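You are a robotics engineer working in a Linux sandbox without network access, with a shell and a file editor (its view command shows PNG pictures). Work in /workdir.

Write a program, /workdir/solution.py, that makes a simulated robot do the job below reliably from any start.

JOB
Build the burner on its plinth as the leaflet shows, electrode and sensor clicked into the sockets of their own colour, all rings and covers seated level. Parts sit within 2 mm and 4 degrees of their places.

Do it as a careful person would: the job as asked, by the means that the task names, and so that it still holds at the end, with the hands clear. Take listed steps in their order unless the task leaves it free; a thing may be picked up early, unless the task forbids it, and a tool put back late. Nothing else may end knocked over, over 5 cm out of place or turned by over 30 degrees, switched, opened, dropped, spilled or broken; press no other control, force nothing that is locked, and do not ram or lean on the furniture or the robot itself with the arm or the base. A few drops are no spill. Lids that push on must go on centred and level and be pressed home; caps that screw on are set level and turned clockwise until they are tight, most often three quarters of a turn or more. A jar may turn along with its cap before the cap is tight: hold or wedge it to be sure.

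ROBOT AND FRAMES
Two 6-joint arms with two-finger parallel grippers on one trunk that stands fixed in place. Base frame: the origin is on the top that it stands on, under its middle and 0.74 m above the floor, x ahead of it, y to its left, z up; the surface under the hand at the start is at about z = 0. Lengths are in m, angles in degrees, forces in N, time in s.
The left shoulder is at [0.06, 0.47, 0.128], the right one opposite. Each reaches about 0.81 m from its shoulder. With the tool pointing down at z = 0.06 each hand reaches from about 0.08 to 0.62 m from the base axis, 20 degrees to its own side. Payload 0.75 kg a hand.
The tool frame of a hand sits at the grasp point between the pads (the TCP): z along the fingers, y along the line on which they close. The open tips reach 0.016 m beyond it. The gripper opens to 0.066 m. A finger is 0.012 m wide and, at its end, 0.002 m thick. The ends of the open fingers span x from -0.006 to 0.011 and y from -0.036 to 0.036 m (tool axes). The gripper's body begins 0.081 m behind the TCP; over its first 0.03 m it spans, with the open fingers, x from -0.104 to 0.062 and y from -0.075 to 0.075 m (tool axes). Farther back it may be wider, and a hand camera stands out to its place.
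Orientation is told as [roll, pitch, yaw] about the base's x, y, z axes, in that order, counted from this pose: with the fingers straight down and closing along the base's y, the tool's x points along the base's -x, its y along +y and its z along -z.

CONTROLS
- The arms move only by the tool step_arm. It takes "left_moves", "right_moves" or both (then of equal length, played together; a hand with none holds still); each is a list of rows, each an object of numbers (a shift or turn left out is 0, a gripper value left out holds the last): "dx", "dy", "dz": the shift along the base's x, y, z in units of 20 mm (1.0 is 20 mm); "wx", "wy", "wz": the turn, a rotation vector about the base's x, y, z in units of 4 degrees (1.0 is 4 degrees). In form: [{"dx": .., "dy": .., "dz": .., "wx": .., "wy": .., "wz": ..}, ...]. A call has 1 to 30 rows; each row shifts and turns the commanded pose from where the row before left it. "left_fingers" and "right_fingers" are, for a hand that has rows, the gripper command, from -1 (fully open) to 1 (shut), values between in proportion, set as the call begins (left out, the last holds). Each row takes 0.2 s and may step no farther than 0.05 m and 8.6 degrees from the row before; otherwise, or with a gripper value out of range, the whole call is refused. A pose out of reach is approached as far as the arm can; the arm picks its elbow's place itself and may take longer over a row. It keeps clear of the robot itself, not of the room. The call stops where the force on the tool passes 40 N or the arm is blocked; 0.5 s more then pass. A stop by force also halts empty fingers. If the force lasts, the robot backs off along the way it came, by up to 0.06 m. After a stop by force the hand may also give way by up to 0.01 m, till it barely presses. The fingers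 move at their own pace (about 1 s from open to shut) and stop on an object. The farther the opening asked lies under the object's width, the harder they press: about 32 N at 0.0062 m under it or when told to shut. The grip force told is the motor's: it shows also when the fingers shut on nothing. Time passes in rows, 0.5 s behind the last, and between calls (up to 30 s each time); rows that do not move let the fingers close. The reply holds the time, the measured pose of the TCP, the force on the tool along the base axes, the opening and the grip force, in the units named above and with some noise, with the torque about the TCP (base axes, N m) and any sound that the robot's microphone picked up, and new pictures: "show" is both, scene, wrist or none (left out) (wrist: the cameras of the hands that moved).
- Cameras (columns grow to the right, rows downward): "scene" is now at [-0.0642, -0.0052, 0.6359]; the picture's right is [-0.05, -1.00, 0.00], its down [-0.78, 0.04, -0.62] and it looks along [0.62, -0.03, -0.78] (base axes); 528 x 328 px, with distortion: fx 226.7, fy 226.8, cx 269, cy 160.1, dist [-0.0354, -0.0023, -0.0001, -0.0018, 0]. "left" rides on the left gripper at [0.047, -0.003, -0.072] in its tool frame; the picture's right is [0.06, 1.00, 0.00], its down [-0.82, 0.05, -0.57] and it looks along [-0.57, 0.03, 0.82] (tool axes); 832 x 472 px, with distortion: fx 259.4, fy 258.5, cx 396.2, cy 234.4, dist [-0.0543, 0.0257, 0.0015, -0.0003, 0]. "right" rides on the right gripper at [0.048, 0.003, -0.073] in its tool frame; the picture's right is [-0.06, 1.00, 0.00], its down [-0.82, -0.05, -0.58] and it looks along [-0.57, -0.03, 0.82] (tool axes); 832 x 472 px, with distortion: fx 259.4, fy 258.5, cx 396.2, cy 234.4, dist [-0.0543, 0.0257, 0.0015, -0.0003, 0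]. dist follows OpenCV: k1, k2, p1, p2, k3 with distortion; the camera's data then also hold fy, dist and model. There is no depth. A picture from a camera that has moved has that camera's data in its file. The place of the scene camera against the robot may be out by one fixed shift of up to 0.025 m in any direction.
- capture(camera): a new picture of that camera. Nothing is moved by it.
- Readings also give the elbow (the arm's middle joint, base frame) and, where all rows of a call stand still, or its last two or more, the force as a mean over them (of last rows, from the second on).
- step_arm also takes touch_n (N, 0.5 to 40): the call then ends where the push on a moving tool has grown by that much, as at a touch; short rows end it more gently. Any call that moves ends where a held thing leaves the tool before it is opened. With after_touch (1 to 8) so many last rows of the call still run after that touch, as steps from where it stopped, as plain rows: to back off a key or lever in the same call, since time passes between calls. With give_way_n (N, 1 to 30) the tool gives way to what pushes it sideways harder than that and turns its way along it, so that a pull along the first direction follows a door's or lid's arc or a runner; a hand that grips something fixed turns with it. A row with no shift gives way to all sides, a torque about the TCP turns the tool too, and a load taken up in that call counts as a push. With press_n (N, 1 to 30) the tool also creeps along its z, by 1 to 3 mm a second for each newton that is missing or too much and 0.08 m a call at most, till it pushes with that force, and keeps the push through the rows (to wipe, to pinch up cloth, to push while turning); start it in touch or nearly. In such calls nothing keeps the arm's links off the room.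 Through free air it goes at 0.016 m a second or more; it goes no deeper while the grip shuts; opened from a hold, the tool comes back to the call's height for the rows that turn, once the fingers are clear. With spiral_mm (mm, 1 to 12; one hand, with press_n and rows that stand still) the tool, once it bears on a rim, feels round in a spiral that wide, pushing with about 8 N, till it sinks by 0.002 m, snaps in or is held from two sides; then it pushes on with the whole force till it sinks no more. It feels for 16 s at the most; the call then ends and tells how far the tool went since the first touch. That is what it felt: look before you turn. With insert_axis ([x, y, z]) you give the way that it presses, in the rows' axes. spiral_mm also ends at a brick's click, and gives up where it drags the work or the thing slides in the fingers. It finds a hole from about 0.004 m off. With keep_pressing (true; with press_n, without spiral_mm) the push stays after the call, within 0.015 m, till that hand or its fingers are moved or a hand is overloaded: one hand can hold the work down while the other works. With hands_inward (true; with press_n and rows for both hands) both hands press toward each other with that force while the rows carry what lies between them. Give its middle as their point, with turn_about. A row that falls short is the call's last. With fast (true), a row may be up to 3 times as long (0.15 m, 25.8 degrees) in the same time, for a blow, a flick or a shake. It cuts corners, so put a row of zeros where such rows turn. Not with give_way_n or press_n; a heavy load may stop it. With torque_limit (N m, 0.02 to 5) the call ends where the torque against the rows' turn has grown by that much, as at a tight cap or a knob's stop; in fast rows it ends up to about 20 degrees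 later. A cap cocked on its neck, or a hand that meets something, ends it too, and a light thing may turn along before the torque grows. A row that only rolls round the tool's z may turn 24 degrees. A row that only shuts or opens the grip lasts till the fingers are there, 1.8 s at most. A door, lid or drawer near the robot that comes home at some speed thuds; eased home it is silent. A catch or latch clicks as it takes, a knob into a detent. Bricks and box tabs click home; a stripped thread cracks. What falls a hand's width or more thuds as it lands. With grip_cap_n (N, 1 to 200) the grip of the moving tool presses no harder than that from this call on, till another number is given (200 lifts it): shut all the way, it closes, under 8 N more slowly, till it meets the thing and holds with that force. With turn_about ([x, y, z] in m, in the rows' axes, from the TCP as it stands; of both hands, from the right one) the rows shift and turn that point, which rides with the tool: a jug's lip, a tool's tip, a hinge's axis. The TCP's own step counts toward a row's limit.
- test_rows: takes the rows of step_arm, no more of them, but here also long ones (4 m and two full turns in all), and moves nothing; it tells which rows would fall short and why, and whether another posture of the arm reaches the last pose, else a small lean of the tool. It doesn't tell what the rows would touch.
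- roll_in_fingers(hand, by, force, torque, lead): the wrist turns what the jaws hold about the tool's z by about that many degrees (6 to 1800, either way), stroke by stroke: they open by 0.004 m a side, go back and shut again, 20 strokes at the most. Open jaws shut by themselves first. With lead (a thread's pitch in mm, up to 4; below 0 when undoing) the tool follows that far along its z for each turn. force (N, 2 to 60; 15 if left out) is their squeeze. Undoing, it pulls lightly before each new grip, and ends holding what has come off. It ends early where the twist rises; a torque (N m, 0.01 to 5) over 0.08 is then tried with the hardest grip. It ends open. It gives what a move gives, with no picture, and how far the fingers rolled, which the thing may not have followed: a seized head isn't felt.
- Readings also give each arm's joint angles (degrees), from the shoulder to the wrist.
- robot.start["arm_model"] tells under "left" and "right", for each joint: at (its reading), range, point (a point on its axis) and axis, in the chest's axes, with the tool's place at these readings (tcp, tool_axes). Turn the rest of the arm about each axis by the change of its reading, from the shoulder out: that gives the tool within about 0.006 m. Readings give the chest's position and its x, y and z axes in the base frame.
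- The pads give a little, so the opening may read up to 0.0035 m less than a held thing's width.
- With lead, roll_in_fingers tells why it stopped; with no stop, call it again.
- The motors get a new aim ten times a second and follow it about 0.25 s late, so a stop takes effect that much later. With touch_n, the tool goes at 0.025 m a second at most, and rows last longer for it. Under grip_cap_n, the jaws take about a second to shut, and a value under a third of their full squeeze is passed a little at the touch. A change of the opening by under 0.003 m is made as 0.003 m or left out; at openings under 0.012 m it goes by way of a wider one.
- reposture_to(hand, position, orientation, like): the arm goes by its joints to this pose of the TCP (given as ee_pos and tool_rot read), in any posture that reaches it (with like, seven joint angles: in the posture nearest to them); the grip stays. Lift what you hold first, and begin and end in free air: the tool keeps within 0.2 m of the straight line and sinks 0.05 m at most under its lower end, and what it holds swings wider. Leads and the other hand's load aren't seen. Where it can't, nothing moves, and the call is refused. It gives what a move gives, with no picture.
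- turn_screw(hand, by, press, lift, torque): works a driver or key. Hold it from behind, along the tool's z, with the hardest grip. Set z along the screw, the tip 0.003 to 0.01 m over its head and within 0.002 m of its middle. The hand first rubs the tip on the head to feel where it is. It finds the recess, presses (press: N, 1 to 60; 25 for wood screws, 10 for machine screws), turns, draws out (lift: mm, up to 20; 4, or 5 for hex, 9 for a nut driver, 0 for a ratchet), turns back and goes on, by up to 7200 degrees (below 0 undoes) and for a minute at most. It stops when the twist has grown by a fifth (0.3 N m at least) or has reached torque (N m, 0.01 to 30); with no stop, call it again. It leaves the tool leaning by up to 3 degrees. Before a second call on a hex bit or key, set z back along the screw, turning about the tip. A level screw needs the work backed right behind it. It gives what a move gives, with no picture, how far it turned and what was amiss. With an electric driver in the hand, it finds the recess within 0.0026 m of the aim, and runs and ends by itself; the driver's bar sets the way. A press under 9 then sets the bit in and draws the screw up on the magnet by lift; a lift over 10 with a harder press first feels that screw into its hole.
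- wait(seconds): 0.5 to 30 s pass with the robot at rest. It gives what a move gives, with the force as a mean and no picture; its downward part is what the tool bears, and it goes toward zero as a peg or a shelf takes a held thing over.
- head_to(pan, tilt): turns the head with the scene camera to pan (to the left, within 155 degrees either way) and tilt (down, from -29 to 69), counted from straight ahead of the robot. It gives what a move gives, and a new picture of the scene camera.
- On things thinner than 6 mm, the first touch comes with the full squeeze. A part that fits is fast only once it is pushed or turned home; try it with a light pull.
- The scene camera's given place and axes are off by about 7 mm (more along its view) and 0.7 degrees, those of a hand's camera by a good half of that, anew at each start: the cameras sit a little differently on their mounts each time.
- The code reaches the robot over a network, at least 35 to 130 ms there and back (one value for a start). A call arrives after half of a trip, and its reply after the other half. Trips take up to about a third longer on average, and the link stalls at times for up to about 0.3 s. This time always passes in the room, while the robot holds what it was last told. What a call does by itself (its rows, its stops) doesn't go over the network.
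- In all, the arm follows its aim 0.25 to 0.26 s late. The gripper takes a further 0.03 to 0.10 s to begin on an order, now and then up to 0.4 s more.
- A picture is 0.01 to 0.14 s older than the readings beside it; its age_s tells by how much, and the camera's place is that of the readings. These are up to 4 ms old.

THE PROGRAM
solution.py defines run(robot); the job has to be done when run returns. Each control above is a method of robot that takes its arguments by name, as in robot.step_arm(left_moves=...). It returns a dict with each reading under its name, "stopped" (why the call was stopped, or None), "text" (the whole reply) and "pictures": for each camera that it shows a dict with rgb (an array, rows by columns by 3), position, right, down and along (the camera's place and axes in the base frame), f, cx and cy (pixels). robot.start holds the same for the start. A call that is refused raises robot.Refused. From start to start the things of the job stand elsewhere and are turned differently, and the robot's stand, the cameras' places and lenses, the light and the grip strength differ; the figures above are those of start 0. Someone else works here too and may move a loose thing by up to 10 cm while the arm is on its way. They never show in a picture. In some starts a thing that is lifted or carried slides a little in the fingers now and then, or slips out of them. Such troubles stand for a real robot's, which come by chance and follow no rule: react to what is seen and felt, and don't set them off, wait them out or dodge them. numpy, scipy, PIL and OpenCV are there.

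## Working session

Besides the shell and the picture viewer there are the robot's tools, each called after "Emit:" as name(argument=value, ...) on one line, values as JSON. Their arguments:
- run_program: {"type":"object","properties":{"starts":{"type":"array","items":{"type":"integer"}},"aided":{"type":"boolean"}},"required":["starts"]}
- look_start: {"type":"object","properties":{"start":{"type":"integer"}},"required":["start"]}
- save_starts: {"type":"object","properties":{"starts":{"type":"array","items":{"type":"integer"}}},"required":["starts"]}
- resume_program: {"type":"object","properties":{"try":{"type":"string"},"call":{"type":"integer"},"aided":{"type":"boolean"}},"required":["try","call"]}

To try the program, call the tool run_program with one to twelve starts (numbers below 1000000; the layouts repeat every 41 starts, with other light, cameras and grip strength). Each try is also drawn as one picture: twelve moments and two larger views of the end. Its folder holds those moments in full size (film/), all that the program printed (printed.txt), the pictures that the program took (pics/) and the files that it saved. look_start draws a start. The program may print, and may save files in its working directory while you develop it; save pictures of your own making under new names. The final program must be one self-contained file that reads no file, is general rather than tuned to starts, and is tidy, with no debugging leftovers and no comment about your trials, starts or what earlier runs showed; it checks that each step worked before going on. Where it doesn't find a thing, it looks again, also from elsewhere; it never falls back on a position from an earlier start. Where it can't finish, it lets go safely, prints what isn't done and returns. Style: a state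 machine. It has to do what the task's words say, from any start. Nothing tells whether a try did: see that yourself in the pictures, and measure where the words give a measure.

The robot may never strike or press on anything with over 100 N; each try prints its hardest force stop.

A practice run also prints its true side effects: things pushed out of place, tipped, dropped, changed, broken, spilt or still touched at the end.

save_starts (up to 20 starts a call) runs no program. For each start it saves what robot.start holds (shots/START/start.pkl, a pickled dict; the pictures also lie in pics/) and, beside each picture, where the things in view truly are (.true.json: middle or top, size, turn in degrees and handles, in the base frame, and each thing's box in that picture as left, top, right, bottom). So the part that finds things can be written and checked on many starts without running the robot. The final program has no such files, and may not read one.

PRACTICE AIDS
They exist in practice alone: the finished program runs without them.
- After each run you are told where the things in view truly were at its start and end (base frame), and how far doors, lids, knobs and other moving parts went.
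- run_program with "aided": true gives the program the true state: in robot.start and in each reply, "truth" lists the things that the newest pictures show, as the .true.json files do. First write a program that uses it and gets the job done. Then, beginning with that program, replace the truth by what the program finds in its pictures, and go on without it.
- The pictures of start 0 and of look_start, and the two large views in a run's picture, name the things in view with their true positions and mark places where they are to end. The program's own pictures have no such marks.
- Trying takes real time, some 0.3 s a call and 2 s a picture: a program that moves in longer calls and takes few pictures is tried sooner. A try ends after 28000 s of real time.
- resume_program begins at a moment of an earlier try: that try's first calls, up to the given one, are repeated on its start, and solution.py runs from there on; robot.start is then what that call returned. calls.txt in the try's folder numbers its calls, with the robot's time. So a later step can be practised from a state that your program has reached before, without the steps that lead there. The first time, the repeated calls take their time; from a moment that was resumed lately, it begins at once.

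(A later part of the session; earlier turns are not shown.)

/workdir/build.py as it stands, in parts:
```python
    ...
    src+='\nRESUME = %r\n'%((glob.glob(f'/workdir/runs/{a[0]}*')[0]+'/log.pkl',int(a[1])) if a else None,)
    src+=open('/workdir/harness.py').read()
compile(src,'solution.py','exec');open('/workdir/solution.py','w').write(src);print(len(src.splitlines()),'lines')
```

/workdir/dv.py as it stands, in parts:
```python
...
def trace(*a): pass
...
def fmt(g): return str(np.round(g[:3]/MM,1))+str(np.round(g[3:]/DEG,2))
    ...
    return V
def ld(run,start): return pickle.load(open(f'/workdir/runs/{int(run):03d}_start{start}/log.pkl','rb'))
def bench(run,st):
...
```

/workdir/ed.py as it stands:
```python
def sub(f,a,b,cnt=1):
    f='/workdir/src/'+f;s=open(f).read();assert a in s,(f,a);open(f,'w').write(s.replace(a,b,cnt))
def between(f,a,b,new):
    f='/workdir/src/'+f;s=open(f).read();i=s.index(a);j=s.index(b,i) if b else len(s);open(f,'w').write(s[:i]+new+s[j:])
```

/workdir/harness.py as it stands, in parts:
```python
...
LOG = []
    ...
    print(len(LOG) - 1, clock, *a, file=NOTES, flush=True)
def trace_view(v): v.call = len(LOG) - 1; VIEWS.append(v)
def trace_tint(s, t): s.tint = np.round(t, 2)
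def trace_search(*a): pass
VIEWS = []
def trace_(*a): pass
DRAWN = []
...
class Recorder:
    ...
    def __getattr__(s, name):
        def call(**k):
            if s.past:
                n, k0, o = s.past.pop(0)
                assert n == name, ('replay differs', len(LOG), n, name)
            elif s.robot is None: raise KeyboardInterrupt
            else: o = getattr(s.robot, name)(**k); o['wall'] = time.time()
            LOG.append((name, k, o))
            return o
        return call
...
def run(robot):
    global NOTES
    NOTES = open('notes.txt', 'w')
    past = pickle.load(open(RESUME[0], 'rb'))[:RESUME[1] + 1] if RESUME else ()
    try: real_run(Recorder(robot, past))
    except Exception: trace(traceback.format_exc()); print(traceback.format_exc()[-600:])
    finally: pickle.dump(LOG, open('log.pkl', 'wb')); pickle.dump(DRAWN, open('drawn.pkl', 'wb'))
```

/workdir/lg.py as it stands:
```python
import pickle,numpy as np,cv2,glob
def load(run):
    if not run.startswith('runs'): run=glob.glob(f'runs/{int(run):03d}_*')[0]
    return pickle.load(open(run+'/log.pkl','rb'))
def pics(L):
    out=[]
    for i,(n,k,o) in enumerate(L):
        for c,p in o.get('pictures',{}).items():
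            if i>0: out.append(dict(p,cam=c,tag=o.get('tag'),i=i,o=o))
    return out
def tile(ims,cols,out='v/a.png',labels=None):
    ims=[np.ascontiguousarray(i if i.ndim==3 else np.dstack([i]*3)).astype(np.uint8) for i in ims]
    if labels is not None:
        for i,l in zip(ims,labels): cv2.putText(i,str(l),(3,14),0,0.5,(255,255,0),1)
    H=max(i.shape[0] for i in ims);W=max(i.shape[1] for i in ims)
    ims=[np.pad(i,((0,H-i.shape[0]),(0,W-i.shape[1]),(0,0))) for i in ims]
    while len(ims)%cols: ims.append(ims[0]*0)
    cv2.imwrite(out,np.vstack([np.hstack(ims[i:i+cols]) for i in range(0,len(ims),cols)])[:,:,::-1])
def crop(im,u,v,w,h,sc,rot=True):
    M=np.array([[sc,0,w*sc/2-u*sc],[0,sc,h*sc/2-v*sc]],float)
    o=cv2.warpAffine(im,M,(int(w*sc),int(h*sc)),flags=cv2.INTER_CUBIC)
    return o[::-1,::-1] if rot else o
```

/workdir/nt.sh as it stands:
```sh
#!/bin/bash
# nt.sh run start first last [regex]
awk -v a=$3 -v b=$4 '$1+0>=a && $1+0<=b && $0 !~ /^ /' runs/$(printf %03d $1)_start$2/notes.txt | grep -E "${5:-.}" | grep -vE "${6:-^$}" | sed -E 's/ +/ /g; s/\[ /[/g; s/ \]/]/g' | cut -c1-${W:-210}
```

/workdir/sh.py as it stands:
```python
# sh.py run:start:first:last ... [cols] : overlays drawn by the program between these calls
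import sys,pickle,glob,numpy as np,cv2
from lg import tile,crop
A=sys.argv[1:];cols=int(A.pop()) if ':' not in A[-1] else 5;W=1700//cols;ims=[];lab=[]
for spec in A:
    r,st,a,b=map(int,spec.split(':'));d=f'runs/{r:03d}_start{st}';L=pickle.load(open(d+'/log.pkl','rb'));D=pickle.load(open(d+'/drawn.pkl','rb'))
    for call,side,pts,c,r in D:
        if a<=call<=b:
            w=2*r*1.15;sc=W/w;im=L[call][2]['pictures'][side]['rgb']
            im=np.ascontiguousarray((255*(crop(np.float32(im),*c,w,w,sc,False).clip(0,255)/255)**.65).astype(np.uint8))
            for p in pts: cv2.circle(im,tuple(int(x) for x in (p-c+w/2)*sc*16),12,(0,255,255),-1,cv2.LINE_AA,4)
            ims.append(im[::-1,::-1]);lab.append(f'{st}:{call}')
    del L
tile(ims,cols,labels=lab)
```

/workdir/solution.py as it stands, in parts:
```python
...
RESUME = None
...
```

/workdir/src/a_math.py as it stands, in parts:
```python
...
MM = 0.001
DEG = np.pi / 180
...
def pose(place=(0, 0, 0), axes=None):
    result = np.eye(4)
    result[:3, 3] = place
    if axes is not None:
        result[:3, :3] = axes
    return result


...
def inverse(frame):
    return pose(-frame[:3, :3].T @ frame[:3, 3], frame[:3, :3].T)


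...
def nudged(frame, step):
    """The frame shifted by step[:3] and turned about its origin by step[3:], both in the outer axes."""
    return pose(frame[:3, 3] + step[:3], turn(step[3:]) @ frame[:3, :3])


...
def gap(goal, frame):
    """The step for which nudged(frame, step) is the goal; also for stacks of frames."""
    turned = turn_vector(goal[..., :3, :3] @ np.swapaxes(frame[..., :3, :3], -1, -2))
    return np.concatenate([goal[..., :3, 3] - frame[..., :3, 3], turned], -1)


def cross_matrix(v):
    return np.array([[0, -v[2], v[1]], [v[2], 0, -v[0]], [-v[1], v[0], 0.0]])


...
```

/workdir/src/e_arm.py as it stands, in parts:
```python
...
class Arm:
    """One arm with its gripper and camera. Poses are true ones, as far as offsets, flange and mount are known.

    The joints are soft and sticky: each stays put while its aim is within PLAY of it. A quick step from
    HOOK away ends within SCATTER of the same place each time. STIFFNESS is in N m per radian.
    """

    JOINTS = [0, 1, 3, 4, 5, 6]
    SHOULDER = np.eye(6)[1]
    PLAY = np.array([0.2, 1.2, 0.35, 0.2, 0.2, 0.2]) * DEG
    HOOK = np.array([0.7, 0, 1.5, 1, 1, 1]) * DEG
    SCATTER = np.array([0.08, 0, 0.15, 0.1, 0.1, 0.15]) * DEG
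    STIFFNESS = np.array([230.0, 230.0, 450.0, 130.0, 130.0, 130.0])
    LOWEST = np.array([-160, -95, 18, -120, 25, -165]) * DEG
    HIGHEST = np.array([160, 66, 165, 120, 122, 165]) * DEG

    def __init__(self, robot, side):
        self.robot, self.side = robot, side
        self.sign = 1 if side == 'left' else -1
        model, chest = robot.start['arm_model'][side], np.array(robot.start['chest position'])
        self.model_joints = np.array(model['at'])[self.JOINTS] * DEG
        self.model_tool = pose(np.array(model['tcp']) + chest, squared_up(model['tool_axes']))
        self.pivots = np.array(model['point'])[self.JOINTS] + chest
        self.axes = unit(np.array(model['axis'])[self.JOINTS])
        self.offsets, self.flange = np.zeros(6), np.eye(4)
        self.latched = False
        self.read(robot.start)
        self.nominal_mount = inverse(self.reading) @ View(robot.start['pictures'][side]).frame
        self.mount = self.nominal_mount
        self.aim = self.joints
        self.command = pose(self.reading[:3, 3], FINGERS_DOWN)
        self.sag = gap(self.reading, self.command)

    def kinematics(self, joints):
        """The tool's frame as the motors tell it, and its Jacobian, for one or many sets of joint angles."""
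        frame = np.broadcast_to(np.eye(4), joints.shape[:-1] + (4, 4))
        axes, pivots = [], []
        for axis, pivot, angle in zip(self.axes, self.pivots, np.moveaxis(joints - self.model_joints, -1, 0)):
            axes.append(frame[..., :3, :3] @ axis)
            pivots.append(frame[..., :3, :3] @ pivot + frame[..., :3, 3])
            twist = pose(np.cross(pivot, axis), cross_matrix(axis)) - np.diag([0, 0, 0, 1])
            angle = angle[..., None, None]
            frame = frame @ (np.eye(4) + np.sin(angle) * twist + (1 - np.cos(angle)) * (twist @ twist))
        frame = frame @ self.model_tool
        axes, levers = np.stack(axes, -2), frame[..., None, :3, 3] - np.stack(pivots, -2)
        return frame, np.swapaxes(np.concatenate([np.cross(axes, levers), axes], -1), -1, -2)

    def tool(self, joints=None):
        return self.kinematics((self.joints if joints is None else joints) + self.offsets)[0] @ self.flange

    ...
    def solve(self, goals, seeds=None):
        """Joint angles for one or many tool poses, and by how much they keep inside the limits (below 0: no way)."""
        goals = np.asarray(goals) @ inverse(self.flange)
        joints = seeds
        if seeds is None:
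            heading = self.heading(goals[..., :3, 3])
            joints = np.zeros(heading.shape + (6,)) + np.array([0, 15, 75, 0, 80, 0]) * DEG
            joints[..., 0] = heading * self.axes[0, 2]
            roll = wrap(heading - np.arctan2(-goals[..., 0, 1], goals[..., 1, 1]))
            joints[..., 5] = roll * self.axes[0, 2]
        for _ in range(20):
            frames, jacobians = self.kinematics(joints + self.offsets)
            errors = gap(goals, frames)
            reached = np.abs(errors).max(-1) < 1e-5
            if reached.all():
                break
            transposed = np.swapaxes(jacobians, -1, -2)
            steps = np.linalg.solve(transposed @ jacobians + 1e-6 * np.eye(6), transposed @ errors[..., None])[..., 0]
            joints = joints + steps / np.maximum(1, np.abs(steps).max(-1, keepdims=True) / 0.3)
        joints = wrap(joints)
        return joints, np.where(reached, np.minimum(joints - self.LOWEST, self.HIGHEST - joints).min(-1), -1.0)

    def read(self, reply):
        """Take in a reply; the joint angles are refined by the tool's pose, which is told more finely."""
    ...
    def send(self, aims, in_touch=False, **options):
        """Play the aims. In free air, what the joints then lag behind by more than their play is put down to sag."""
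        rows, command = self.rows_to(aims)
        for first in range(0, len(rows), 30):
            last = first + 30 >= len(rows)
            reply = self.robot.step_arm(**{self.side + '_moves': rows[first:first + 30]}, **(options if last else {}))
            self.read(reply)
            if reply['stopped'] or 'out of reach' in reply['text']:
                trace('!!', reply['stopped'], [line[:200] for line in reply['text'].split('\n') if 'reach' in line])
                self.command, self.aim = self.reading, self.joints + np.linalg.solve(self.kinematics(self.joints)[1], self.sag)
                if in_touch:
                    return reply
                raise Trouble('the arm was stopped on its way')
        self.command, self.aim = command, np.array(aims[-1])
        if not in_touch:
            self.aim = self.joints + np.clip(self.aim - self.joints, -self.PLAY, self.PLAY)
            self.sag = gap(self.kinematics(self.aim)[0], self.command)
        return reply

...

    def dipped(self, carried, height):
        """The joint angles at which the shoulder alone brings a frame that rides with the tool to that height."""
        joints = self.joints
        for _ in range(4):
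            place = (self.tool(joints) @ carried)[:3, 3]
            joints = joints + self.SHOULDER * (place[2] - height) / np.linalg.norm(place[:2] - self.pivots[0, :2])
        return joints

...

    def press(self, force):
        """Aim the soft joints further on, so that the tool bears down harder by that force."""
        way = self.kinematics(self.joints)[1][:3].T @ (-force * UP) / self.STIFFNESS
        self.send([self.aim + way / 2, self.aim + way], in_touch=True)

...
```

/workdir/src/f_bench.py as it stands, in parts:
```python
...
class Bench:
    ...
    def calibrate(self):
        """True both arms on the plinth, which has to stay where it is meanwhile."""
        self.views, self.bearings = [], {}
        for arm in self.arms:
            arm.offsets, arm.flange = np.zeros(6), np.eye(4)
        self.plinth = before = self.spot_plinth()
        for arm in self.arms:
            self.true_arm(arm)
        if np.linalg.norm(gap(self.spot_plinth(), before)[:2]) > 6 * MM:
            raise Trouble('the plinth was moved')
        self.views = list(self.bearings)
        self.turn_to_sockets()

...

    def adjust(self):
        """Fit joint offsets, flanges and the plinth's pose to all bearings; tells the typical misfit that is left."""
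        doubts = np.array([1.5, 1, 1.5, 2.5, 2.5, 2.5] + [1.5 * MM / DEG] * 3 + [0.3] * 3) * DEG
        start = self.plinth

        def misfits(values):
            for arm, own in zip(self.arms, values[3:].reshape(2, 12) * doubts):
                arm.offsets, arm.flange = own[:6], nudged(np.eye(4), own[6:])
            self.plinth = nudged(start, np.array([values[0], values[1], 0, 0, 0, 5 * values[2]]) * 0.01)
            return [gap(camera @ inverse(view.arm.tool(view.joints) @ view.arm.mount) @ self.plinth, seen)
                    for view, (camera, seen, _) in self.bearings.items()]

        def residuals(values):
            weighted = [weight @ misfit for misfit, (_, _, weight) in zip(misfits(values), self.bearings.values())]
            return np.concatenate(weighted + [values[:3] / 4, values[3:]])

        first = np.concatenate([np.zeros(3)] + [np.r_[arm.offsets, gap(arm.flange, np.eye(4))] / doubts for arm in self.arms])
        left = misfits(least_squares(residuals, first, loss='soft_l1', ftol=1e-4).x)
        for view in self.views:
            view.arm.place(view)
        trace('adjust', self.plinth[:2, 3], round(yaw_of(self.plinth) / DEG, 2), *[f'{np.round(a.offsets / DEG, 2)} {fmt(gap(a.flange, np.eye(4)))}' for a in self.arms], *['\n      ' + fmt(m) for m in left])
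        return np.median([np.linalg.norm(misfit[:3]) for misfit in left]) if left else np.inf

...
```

```bash
cd /workdir && python3 sh.py 18:34:285:298 18:34:326:339 18:34:405:417 5 && W=200 ./nt.sh 18 0 200 900 'inspect|last look|TROUB|search mix' | head -30
```

```text
271 378.8 == inspect mixing tube
280 391.3 inspect 0.42 [1.08 0.53] [-0.931 -1.981 -1.584] [0.154 0.085 0.001] 0.4
285 397.9 last look 0.21 [0.93 0.57] [-1. -0.4 -0.][-0.12 0.04 -0.]
285 397.9 TROUBLE it was moved
312 431.0 search mixing tube 0.47 (array([0.155, 0.088, 0.019]), 2)
312 431.0 == inspect mixing tube
321 465.1 inspect 0.38 [1.06 0.53] [-0.823 -2.342 -1.186] [0.155 0.085 0.001] 0.3
326 471.7 last look 0.14 [0.73 0.59] [-0.9 -0.5 -0.2][-0.09 -0.2 0.]
326 471.7 TROUBLE it was moved
353 505.0 search mixing tube 0.47 (array([0.156, 0.087, 0.019]), 2)
353 505.0 == inspect mixing tube
362 538.4 inspect 0.47 [1.06 0.51] [-1.28 -1.884 -1.256] [0.154 0.085 0.001] 0.2
367 545.0 last look 0.16 [0.81 0.58] [-0.7 -0.9 -0.][-0.33 -0.24 0.]
367 545.0 TROUBLE it was moved
394 578.9 search mixing tube 0.5 (array([0.156, 0.087, 0.019]), 2)
394 578.9 == inspect mixing tube
403 611.6 inspect 0.46 [1.06 0.51] [-1.113 -1.71 -1.022] [0.155 0.085 0.001] 0.3
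408 618.1 last look 0.15 [0.81 0.59] [-1. -0.5 -0.1][-0.29 -0.16 0.]
408 618.1 TROUBLE it was moved
435 651.4 search mixing tube 0.49 (array([0.156, 0.087, 0.02]), 1)
435 651.4 == inspect mixing tube
444 683.9 inspect 0.38 [1.07 0.52] [-1.471 -0.688 -1.272] [0.154 0.087 0.001] 2.3
449 689.7 last look 0.17 [0.76 0.57] [-0.6 -0.6 0.2][-0.46 -0.09 0.]
449 689.7 TROUBLE it was moved
476 722.4 search mixing tube 0.47 (array([0.155, 0.088, 0.019]), 1)
476 722.4 == inspect mixing tube
485 754.3 inspect 0.34 [1.07 0.53] [-1.165 -2.237 -0.795] [0.154 0.086 0.001] 0.4
490 760.9 last look 0.15 [0.82 0.58] [-0.6 -0. -0.3][0.08 -0.26 -0.]
490 760.9 TROUBLE it was moved
517 794.7 search mixing tube 0.47 (array([0.155, 0.087, 0.018]), 1)
```

View /workdir/v/a.png

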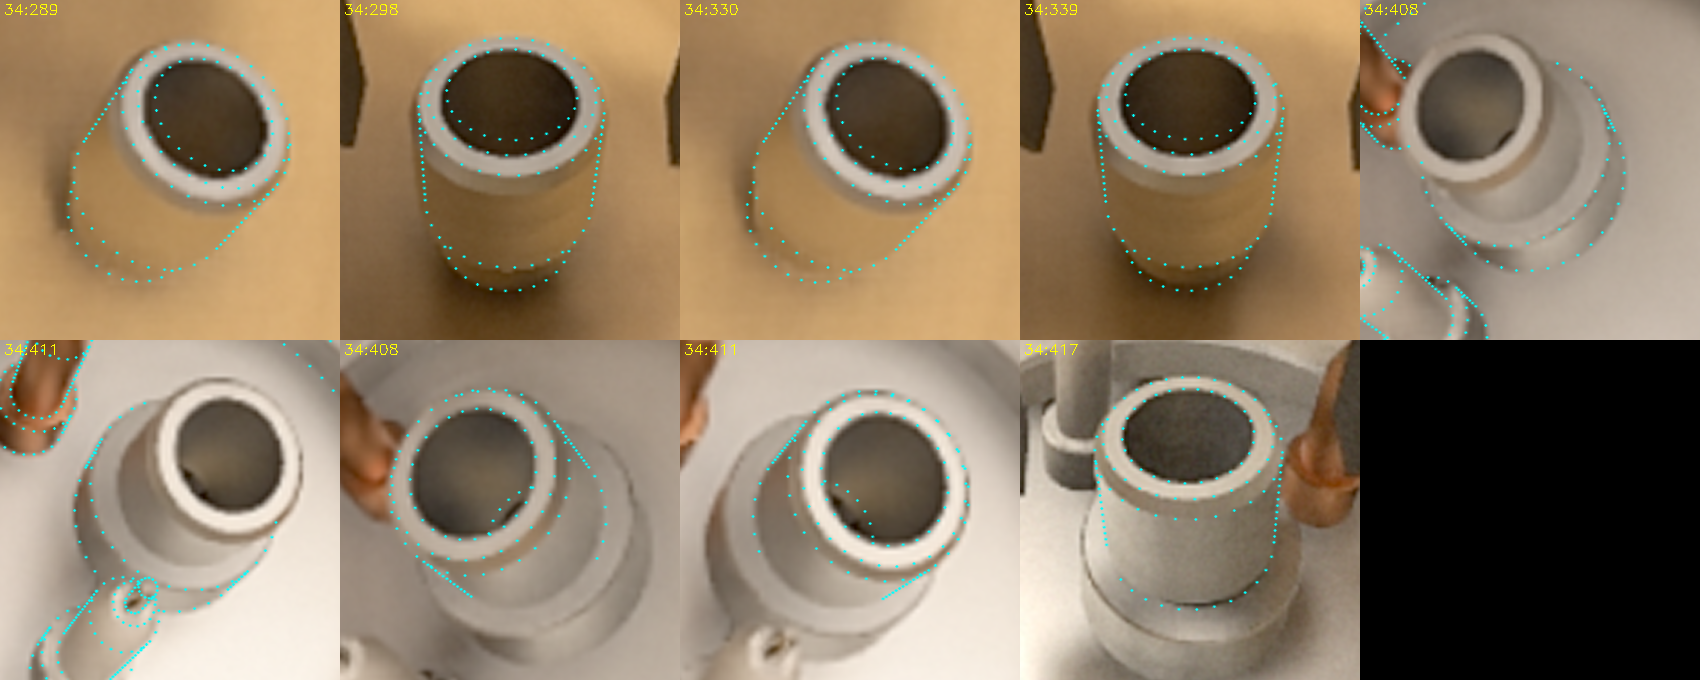

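```bash
cd /workdir && grep -h '!!' runs/01[678]*/notes.txt | cut -c1-330 | head; python3 - <<'EOF'
import pickle,numpy as np
L=pickle.load(open('/workdir/runs/018_start14/log.pkl','rb'))
for i,(n,k,o) in enumerate(L):
    if n=='step_arm' and 'out of reach' in o['text']:
        print(i,o['text'][:900]);print(L[i-1][2]['text'][:300]);R=k.get('left_moves',k.get('right_moves'));print(len(R),np.round([[r[x] for x in('dx','dy','dz')] for r in R],2).cumsum(0)*20);print(L[i-2][2]['left_ee_pos'],L[i-2][2]['left_joint angles'])
EOF
W=250 ./nt.sh 18 14 0 2000 'swing|!!' | grep -B2 -A1 '!!'
```

```text
320 426.6 !! None ['right hand out of reach, approached as far as the arm can: row 7 (row 7: the arm is stretched; short by 0.005 m and 0.0 degrees)']
108 187.4 !! stopped in row 3 (right hand): the force on the tool passed its limit at 46 N (the readings are from after the stop); the commanded pose is now the measured one []
320 clock: 426.6
left_ee_pos: [0.2348, 0.4257, 0.2457]
left_tool_rot: [1.2, -0.5, 0.0]
left_contact_force: [0.5, 0.2, -0.8]
left_ft_torque: [0.0, -0.02, 0.01]
left_opening: 0.066
left_gripper_force: 0.1
left_joint angles: [15.7, -33.9, 0.0, 117.2, -1.3, 96.6, 15.5]
left_elbow: [-0.0539, 0.5019, 0.41]
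right_ee_pos: [0.3005, 0.0907, 0.1266]
right_tool_rot: [1.2, -13.6, 100.5]
right_contact_force: [-3.9, -7.8, -1.4]
right_ft_torque: [0.27, -0.06, -0.05]
right_opening: 0.0166
right_gripper_force: 32.7
right_joint angles: [63.9, 58.8, 0.0, 14.0, 9.0, 96.8, -34.9]
right_elbow: [0.1869, -0.2121, 0.2319]
right hand out of reach, approached as far as the arm can: row 7 (row 7: the arm is stretched; short by 0.005 m and 0.0 degrees)
right joints allow a turn about the tool's z of: [210.0, -140.0]
chest position: [0.0001, -0.0, 0.128]
chest axes: [[1.0, 0.0, 0.0], [0.0, 1.0, 0.0], [0.0, 0.0, 1.0]]
head
clock: 424.7
left_ee_pos: [0.2348, 0.4257, 0.2457]
left_tool_rot: [1.2, -0.5, 0.0]
left_contact_force: [0.8, 1.0, 0.0]
left_ft_torque: [0.01, -0.04, 0.01]
left_opening: 0.066
left_gripper_force: 0.1
left_joint angles: [15.7, -33.9, 0.0, 117.2, -1.3, 96.6, 15.5]
left_elbow: [-0.0539, 0.5019, 0.41]
ri
7 [[ 0.2  0.6 11.2]
 [ 0.   0.2 22.8]
 [-0.8 -1.4 14.6]
 [-1.  -1.8 20.6]
 [-1.  -1.8 32.2]
 [-1.  -1.8 43.8]
 [-1.2 -2.  55.4]]
[0.2348, 0.4257, 0.2457] [15.7, -33.9, 0.0, 117.2, -1.3, 96.6, 15.5]
304 406.7 swing right [1.2 -1.1 6.6][0.57 0.07 -0.41] q [71. 54. 30. -17. 91. 3.]
307 411.6 swing right [-0.5 0. 1.6][-0.34 0.06 -0.21] q [63. 50. 36. 9. 84. -38.]
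320 426.6 !! None ['right hand out of reach, approached as far as the arm can: row 7 (row 7: the arm is stretched; short by 0.005 m and 0.0 degrees)']
321 431.2 swing right [-0.3 -5.4 -26.5][-1.22 2.25 0.02] q [16. -34. 113. 3. 99. 12.]
```

```bash
cd /workdir && cp -r src src_v18 && cat > p1.py <<'EOF'
from ed import *
# ---- arm
between('e_arm.py','    """One arm with its gripper','    JOINTS =','''    """One arm with its gripper and camera. Poses are true ones, as far as base, offsets, flange and mount are known.

    The joints are soft and sticky: each stays put while its aim is within PLAY of it, and a small step
    ends within SCATTER of where it should. STIFFNESS is in N m per radian.
    """

''')
between('e_arm.py','    HOOK =','    STIFFNESS','''    SCATTER = np.array([0.05, 0, 0, 0.1, 0.15, 0.15]) * DEG
''')
sub('e_arm.py','''        self.offsets, self.flange = np.zeros(6), np.eye(4)
        self.latched = False
''','''        self.set_errors(np.zeros(18))
        self.latched, self.drag = False, 0.0
''')
sub('e_arm.py','''    def kinematics(self, joints):''','''    def set_errors(self, errors):
        """Take these errors of the joints' readings, of the flange's pose and of the base's pose, six each."""
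        self.errors, self.offsets = errors, errors[:6]
        self.flange = nudged(np.eye(4), errors[6:12])
        self.base = nudged(pose(self.pivots[0]), errors[12:]) @ pose(-self.pivots[0])

    def kinematics(self, joints):''')
sub('e_arm.py','return self.kinematics((self.joints if','return self.base @ self.kinematics((self.joints if')
sub('e_arm.py','goals = np.asarray(goals) @ inverse(self.flange)','goals = inverse(self.base) @ np.asarray(goals) @ inverse(self.flange)')
sub('e_arm.py','''                if in_touch:
                    return reply
''','''                if in_touch or np.linalg.norm(gap(self.tool(aims[-1]), self.tool())[:3]) < 0.015:
                    return reply
''')
between('e_arm.py','    def dipped(','    def press(','''    def dipped(self, carried, height, joints=None):
        """The joint angles at which the shoulder alone brings a frame that rides with the tool to that height."""
        joints = self.joints if joints is None else joints
        for _ in range(4):
            place = (self.tool(joints) @ carried)[:3, 3]
            joints = joints + self.SHOULDER * (place[2] - height) / np.linalg.norm(place[:2] - self.pivots[0, :2])
        return joints

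    def lower_shoulder(self, angle):
        count = int(abs(angle) / (0.3 * DEG)) + 1
        self.send([self.aim + self.SHOULDER * angle * (i + 1) / count for i in range(count)], in_touch=True)

    def ease_shoulder(self):
        """Take the shoulder's aim back into its play, so that it neither creeps on nor bears down."""
        self.send([np.where(self.SHOULDER, self.joints + self.drag - 0.8 * self.PLAY, self.aim)], in_touch=True)

    def hover(self, carried, height):
        """Come down to that height through free air by the shoulder alone; what it then lags by is its drag."""
        for _ in range(5):
            way = (self.dipped(carried, height) - self.joints)[1]
            if way < 0.13 * DEG:
                break
            self.lower_shoulder(way)
        self.drag = (self.aim - self.joints)[1]
        trace('hover', round(((self.tool() @ carried)[2, 3] - height) / MM, 1), _, 'drag', round(self.drag / DEG, 2))

    def dip(self, carried, height):
        """From hovering go on down by the shoulder alone, so that the other joints stay as they are."""
        self.lower_shoulder((self.dipped(carried, height) - self.aim)[1] + self.drag)

    def rise(self, height):
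        """Go up by about that much by the shoulder alone."""
        start = np.where(self.SHOULDER, self.joints - self.PLAY, self.aim)
        way = self.dipped(np.eye(4), self.tool()[2, 3] + height) - self.joints
        self.send([start + way * share for share in np.linspace(0, 1, 5)], in_touch=True)

    def steer(self, goal, carried, yaw_margin):
        """Turn base and wrist a little, so that a dip takes a frame that rides with the tool through the goal."""
        weights = 1 / np.array([0.6 * MM] * 3 + [1.3 * DEG, 1.3 * DEG, yaw_margin])
        trace_history = []
        for _ in range(7):
            joints = self.dipped(carried, goal[2, 3])
            tool = self.tool(joints)
            error = gap(goal, tool @ carried) * weights
            trace_history.append((round(float(np.linalg.norm(error[:3]) * 0.6), 1), round(float(np.linalg.norm(error[3:])), 1)))
            jacobian = self.kinematics(joints + self.offsets)[1]
            jacobian[:3] -= cross_matrix(tool[:3, :3] @ carried[:3, 3]) @ jacobian[3:]
            step = self.sparing_step(jacobian * weights[:, None], error)
            if not step.any():
                break
            trace_history.append(''.join(map(str, np.flatnonzero(step))))
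            lead = np.maximum((self.aim - self.joints) * np.sign(step), 0.7 * self.PLAY)
            self.send([np.where(step, self.joints + step + np.sign(step) * lead, self.aim)], in_touch=True)
        trace('steer', *trace_history, fmt(error / weights))

    def sparing_step(self, jacobian, error):
        """The step of base and wrist that leaves the least error, counting a cost for each joint that is moved."""
        costs = 0.25 + 0.5 * (jacobian ** 2).sum(0) * self.SCATTER ** 2
        choices = []
        for base, *wrist in itertools.product((False, True), repeat=4):
            used = np.array([base, True, False, *wrist])
            step, columns = np.zeros(6), jacobian[:, used]
            step[used] = np.linalg.solve(columns.T @ columns + np.eye(used.sum()) * 0.03 / DEG ** 2, columns.T @ error)
            choices.append((((error - jacobian @ step) ** 2).sum() + costs[used].sum(), step))
        return min(choices, key=lambda choice: choice[0])[1] * (1 - self.SHOULDER)

''')
# ---- bench
sub('f_bench.py','arm.offsets, arm.flange = np.zeros(6), np.eye(4)','arm.set_errors(np.zeros(18))')
between('f_bench.py','    def adjust(','        left = misfits','''    def adjust(self):
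        """Fit the arms' errors and the plinth's pose to all bearings; tells the typical misfit that is left."""
        doubts = np.r_[np.array([0.8, 0.6, 0.8, 2.3, 2.3, 2.3]) * DEG, [0.5 * MM] * 3, [0.3 * DEG] * 3,
                       6 * MM, 6 * MM, 1.5 * MM, 0.3 * DEG, 0.3 * DEG, 0.1 * DEG]
        start = self.plinth

        def misfits(values):
            for arm, errors in zip(self.arms, values[3:].reshape(2, 18) * doubts):
                arm.set_errors(errors)
            self.plinth = nudged(start, np.array([values[0], values[1], 0, 0, 0, 5 * values[2]]) * 0.01)
            return [gap(camera @ inverse(view.arm.tool(view.joints) @ view.arm.mount) @ self.plinth, seen)
                    for view, (camera, seen, _) in self.bearings.items()]

        def residuals(values):
            weighted = [weight @ misfit for misfit, (_, _, weight) in zip(misfits(values), self.bearings.values())]
            return np.concatenate(weighted + [values[:3] / 4, values[3:]])

        first = np.concatenate([np.zeros(3)] + [arm.errors / doubts for arm in self.arms])
''')
sub('f_bench.py',"{fmt(gap(a.flange, np.eye(4)))}'","{fmt(a.errors[6:12])} {fmt(a.errors[12:])}'")
sub('f_bench.py',"loss='soft_l1', ftol=1e-4","loss='soft_l1', f_scale=2, ftol=1e-4")
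# ---- harness
s=open('harness.py').read()
s=s.replace("; VIEWS.append(v)","").replace("VIEWS = []\n","")
s=s.replace("            LOG.append((name, k, o))\n","            LOG.append((name, k, dict(o, pictures={c: {x: y for x, y in p.items() if x != 'rgb'} for c, p in (o.get('pictures') or {}).items()})))\n")
s=s.replace("    past = pickle.load(open(RESUME[0], 'rb'))[:RESUME[1] + 1] if RESUME else ()\n","")
s=s.replace("Recorder(robot, past)","Recorder(robot)")
open('harness.py','w').write(s)
s=open('dv.py').read()
s=s.replace("def ld(run,start): return pickle.load(open(f'/workdir/runs/{int(run):03d}_start{start}/log.pkl','rb'))","from lg import ld")
open('dv.py','w').write(s)
open('lg.py','a').write('''
class Lazy(dict):
    def __missing__(s,k):
        if k!='rgb': raise KeyError(k)
        return cv2.imread(s['file'])[:,:,::-1].copy()
def ld(run,start):
    d=f'/workdir/runs/{int(run):03d}_start{start}';L=pickle.load(open(d+'/log.pkl','rb'))
    F={c:iter(sorted(glob.glob(d+f'/pics/*_{c}.png'),key=lambda f:int(f.split('/')[-1].split('_')[0]))) for c in ('left','right','scene')}
    for n,k,o in L:
        for c,p in list((o.get('pictures') or {}).items()): o['pictures'][c]=Lazy({x:y for x,y in p.items() if x!='rgb'},file=next(F[c],None))
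    return L
''')
s=open('sh.py').read()
s=s.replace("from lg import tile,crop","from lg import tile,crop,ld").replace("L=pickle.load(open(d+'/log.pkl','rb'));","L=ld(r,st);")
open('sh.py','w').write(s)
EOF
python3 p1.py && python3 - <<'EOF'
# slim the old logs
import pickle,glob,os
for f in glob.glob('/workdir/runs/01[6-8]*/log.pkl'):
    L=pickle.load(open(f,'rb'))
    for n,k,o in L[1:]:
        for p in (o.get('pictures') or {}).values(): p.pop('rgb',None)
    pickle.dump(L,open(f,'wb'));del L
EOF
W=200 ./nt.sh 18 6 800 1200 'inspect|last look|TROUB|search black cover|verify| in |==.*(verify|cover)' | grep -v '== [a-u]' | head -40;  W=200 ./nt.sh 18 14 600 1200 'inspect|last look|TROUB|search black cover|verify| in ' | grep -v '== [a-u]' | head -40; W=200 ./nt.sh 18 34 600 1200 'verify'
```

```text
819 1231.7 in [0. -0.6 -0.2][0.97 -0.69 -0.35]
823 1236.7 == verify black cover
829 1242.3 verify 0.33 [0.41 0.24] [0.4 -2.2 -0.5][-4.28 0.25 0.04]
834 1248.6 last look 0.21 [0.38 0.25] [-0.3 0.3 0.1][0.28 -0.26 -0.02]
834 1248.6 TROUBLE it was moved
861 1278.5 search black cover 0.43 (array([0.282, -0.071, 0.043]), 21)
867 1297.1 inspect 0.09 [0.94 0.18] [-1.775 4.205 4.409] [0.278 -0.069 0.041] 23.5
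867 1297.1 TROUBLE it is not where it was seen
894 1328.2 search black cover 0.48 (array([0.315, -0.098, 0.055]), 21)
900 1348.5 inspect 0.28 [0.59 0.27] [-5.531 4.815 4.963] [0.31 -0.093 0.053] 0.5
905 1356.6 last look 0.15 [0.81 0.18] [-0.5 0. -0.][-0.09 -0.22 -0.]
905 1356.6 TROUBLE it was moved
932 1386.5 search black cover 0.46 (array([0.316, -0.095, 0.061]), 16)
938 1405.4 inspect 0.28 [0.65 0.28] [-7.161 4.844 -2.997] [0.309 -0.089 0.051] 10.0
943 1413.0 last look 0.05 [0.91 0.18] [-0.1 0.6 0.][-0.17 -0.07 0.01]
943 1413.0 TROUBLE it was moved
970 1442.9 search black cover 0.45 (array([0.292, -0.066, 0.044]), 12)
976 1461.6 inspect 0.16 [0.48 0.26] [8.787 8.444 44.401] [0.301 -0.055 0.082] 22.3
976 1461.6 TROUBLE it is not where it was seen
1002 1491.9 search black cover 0.37 (array([0.321, -0.054, 0.073]), 7)
1008 1510.9 inspect 0.34 [0.41 0.24] [-0.547 -1.106 2.643] [0.321 -0.052 0.068] 19.6
1013 1517.7 last look 0.23 [0.62 0.24] [0.2 -0.5 -0.1][-0.08 0.01 -0.01]
1038 1546.3 in [1. -1. 0.6][-0.02 -0.76 -1.21]
1042 1551.4 == verify black cover
1048 1557.3 verify 0.35 [0.41 0.24] [0.7 -1.9 -0.2][-4.48 -1.06 0.01]
1053 1563.7 last look 0.21 [0.37 0.25] [-0.2 0.1 -0.1][0.14 -0.3 -0.01]
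1053 1563.7 TROUBLE it was moved
1080 1594.1 search black cover 0.33 (array([0.339, -0.09 , 0.061]), 10)
1086 1612.2 inspect 0.26 [0.58 0.27] [8.122 -1.133 -7.119] [0.349 -0.093 0.048] 21.2
1091 1618.7 last look 0.13 [0.54 0.25] [0.2 0.3 0.][-0.05 -0.05 -0.]
1091 1618.7 TROUBLE it was moved
602 791.4 in [-0. 0.3 0.5][-0.32 -0.92 -0.31]
606 796.5 == verify brass crown
612 801.8 verify 0.59 [0.62 0.52] [-0.5 0.6 0.3][-0.91 0.04 -0.01]
618 811.0 inspect 0.55 [0.37 0.24] [0.268 0.765 0.571] [0.199 -0.339 0.012] 1.8
623 817.4 last look 0.03 [0.86 0.2] [0.1 -0.6 -0.][0.08 0.02 -0.]
623 817.4 TROUBLE it was moved
650 847.1 search black cover 0.59 (array([0.292, -0.323, 0.019]), 1)
656 861.9 inspect 0.54 [0.37 0.2] [0.639 0.519 -0.399] [0.293 -0.322 0.012] 1.7
661 868.0 last look 0.48 [0.29 0.25] [-0.1 -0. 0.3][-0.11 0.16 0.]
696 908.6 in [0.9 0.4 0.4][0.29 -1.49 0.1]
700 913.7 == verify black cover
706 919.3 verify 0.41 [0.35 0.24] [0.3 0.8 -0.6][-3.26 -1.89 -0.02]
711 925.2 last look 0.38 [0.33 0.25] [0.4 0.2 0.7][0.57 -1.35 0.01]
744 962.6 in [1.1 -0.6 -0.2][-0.91 -1.27 0.47]
748 967.9 == verify black cover
754 973.6 verify 0.4 [0.37 0.23] [0.1 0.6 -0.6][-4. -1.7 -0.02]
759 979.5 last look 0.38 [0.3 0.26] [0.5 -0. 0.6][0.6 -1.33 -0.]
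786 1010.2 in [1. 0.5 -0.2][-0.08 -1.11 0.15]
790 1015.2 == verify black cover
796 1020.8 verify 0.38 [0.36 0.24] [0.1 1.5 -0.5][-3.12 -1.96 -0.02]
801 1027.2 last look 0.34 [0.27 0.28] [0.1 0.4 0.5][0.66 -0.75 -0.01]
829 1058.3 in [0.8 -0.2 0.2][0.28 -0.15 -0.17]
833 1063.4 == verify black cover
839 1068.7 verify 0.41 [0.35 0.25] [0.2 0.3 -0.6][-3.49 -1.29 0.02]
844 1074.7 last look 0.34 [0.33 0.25] [0.2 0.2 0.4][0.69 -0.99 -0.02]
899 1138.3 in [-0.1 -0.7 0.7][-1.24 -1.26 0.1]
903 1143.5 == verify black cover
909 1149.5 verify 0.41 [0.36 0.23] [0.3 -0.6 -0.4][-3.14 -1.47 -0.02]
914 1155.6 last look 0.32 [0.32 0.25] [0.2 0.1 0.3][0.57 -0.65 -0.01]
955 1201.7 in [1.2 -1. 0.7][-1.14 -2.07 -0.03]
959 1206.8 == verify black cover
965 1212.4 verify 0.4 [0.36 0.23] [0. 0.1 -0.7][-3.62 -1.8 -0.01]
970 1218.1 last look 0.42 [0.32 0.26] [0.2 0.2 0.6][0.58 -1.22 0.]
1003 1256.6 in [0.6 0.3 0.2][0.66 -0.95 0.15]
1007 1261.7 == verify black cover
1013 1267.2 verify 0.41 [0.36 0.23] [0.5 0. -0.5][-3.23 -1.52 0.01]
1018 1273.2 last look 0.37 [0.32 0.24] [0.5 0.3 0.5][0.43 -1.25 0.]
1045 1303.2 in [0.3 -0.7 -0.1][-0.23 -0.69 0.69]
1049 1308.3 == verify black cover
1055 1313.7 verify 0.42 [0.36 0.23] [0.5 -0.1 -0.5][-2. -1.6 0.02]
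655 883.2 == verify brass ring
661 889.2 verify 0.39 [0.93 0.53] [0.1 -1.2 0.4][0.25 0.63 -0.]
700 943.6 == verify black ring
706 949.2 verify 0.56 [0.41 0.2] [0.9 -0.5 -0.][-0.04 0.09 0.]
753 1016.5 == verify brass crown
759 1022.8 verify 0.56 [0.66 0.52] [-1.1 0.1 -0.1][-0.8 -0.52 -0.01]
832 1111.2 == verify black cover
838 1116.8 verify 0.47 [0.43 0.21] [0.7 -0.7 -0.6][-2.75 -1.38 -0.02]
882 1170.2 == verify black cover
888 1175.8 verify 0.48 [0.42 0.22] [1.1 -0.1 -0.6][-1.85 -1.48 0.]
```

```bash
cd /workdir && cat > t24.py <<'EOF'
# side by side: raw and overlay for given calls
import sys,pickle,numpy as np,cv2
from lg import tile,crop,ld
ims=[]
for spec in sys.argv[1:]:
    r,st,call,k=map(int,spec.split(':'));L=ld(r,st);D=[d for d in pickle.load(open(f'runs/{r:03d}_start{st}/drawn.pkl','rb')) if d[0]==call]
    _,side,pts,c,rad=D[k];w=2*rad*1.05;sc=420/w
    im=np.ascontiguousarray((255*(crop(np.float32(L[call][2]['pictures'][side]['rgb']),*c,w,w,sc,False).clip(0,255)/200).clip(0,1)**.55).astype(np.uint8));ims.append(im[::-1,::-1].copy())
    for p in pts: cv2.circle(im,tuple(int(x) for x in (p-c+w/2)*sc*16),12,(0,255,255),-1,cv2.LINE_AA,4)
    ims.append(im[::-1,::-1])
tile(ims,4)
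EOF
python3 - <<'EOF'
import pickle
for st,a,b in ((14,650,712),(6,823,835)):
    print([(d[0]) for d in pickle.load(open(f'/workdir/runs/018_start{st}/drawn.pkl','rb')) if a<=d[0]<=b])
EOF
python3 t24.py 18:14:653:0 18:14:661:0 18:14:703:1 18:14:706:1 18:14:711:0 18:6:829:1
```

```text
[653, 656, 661, 668, 671, 671, 674, 674, 685, 685, 694, 694, 696, 696, 703, 706, 703, 706, 711]
[826, 829, 826, 829, 834]
```

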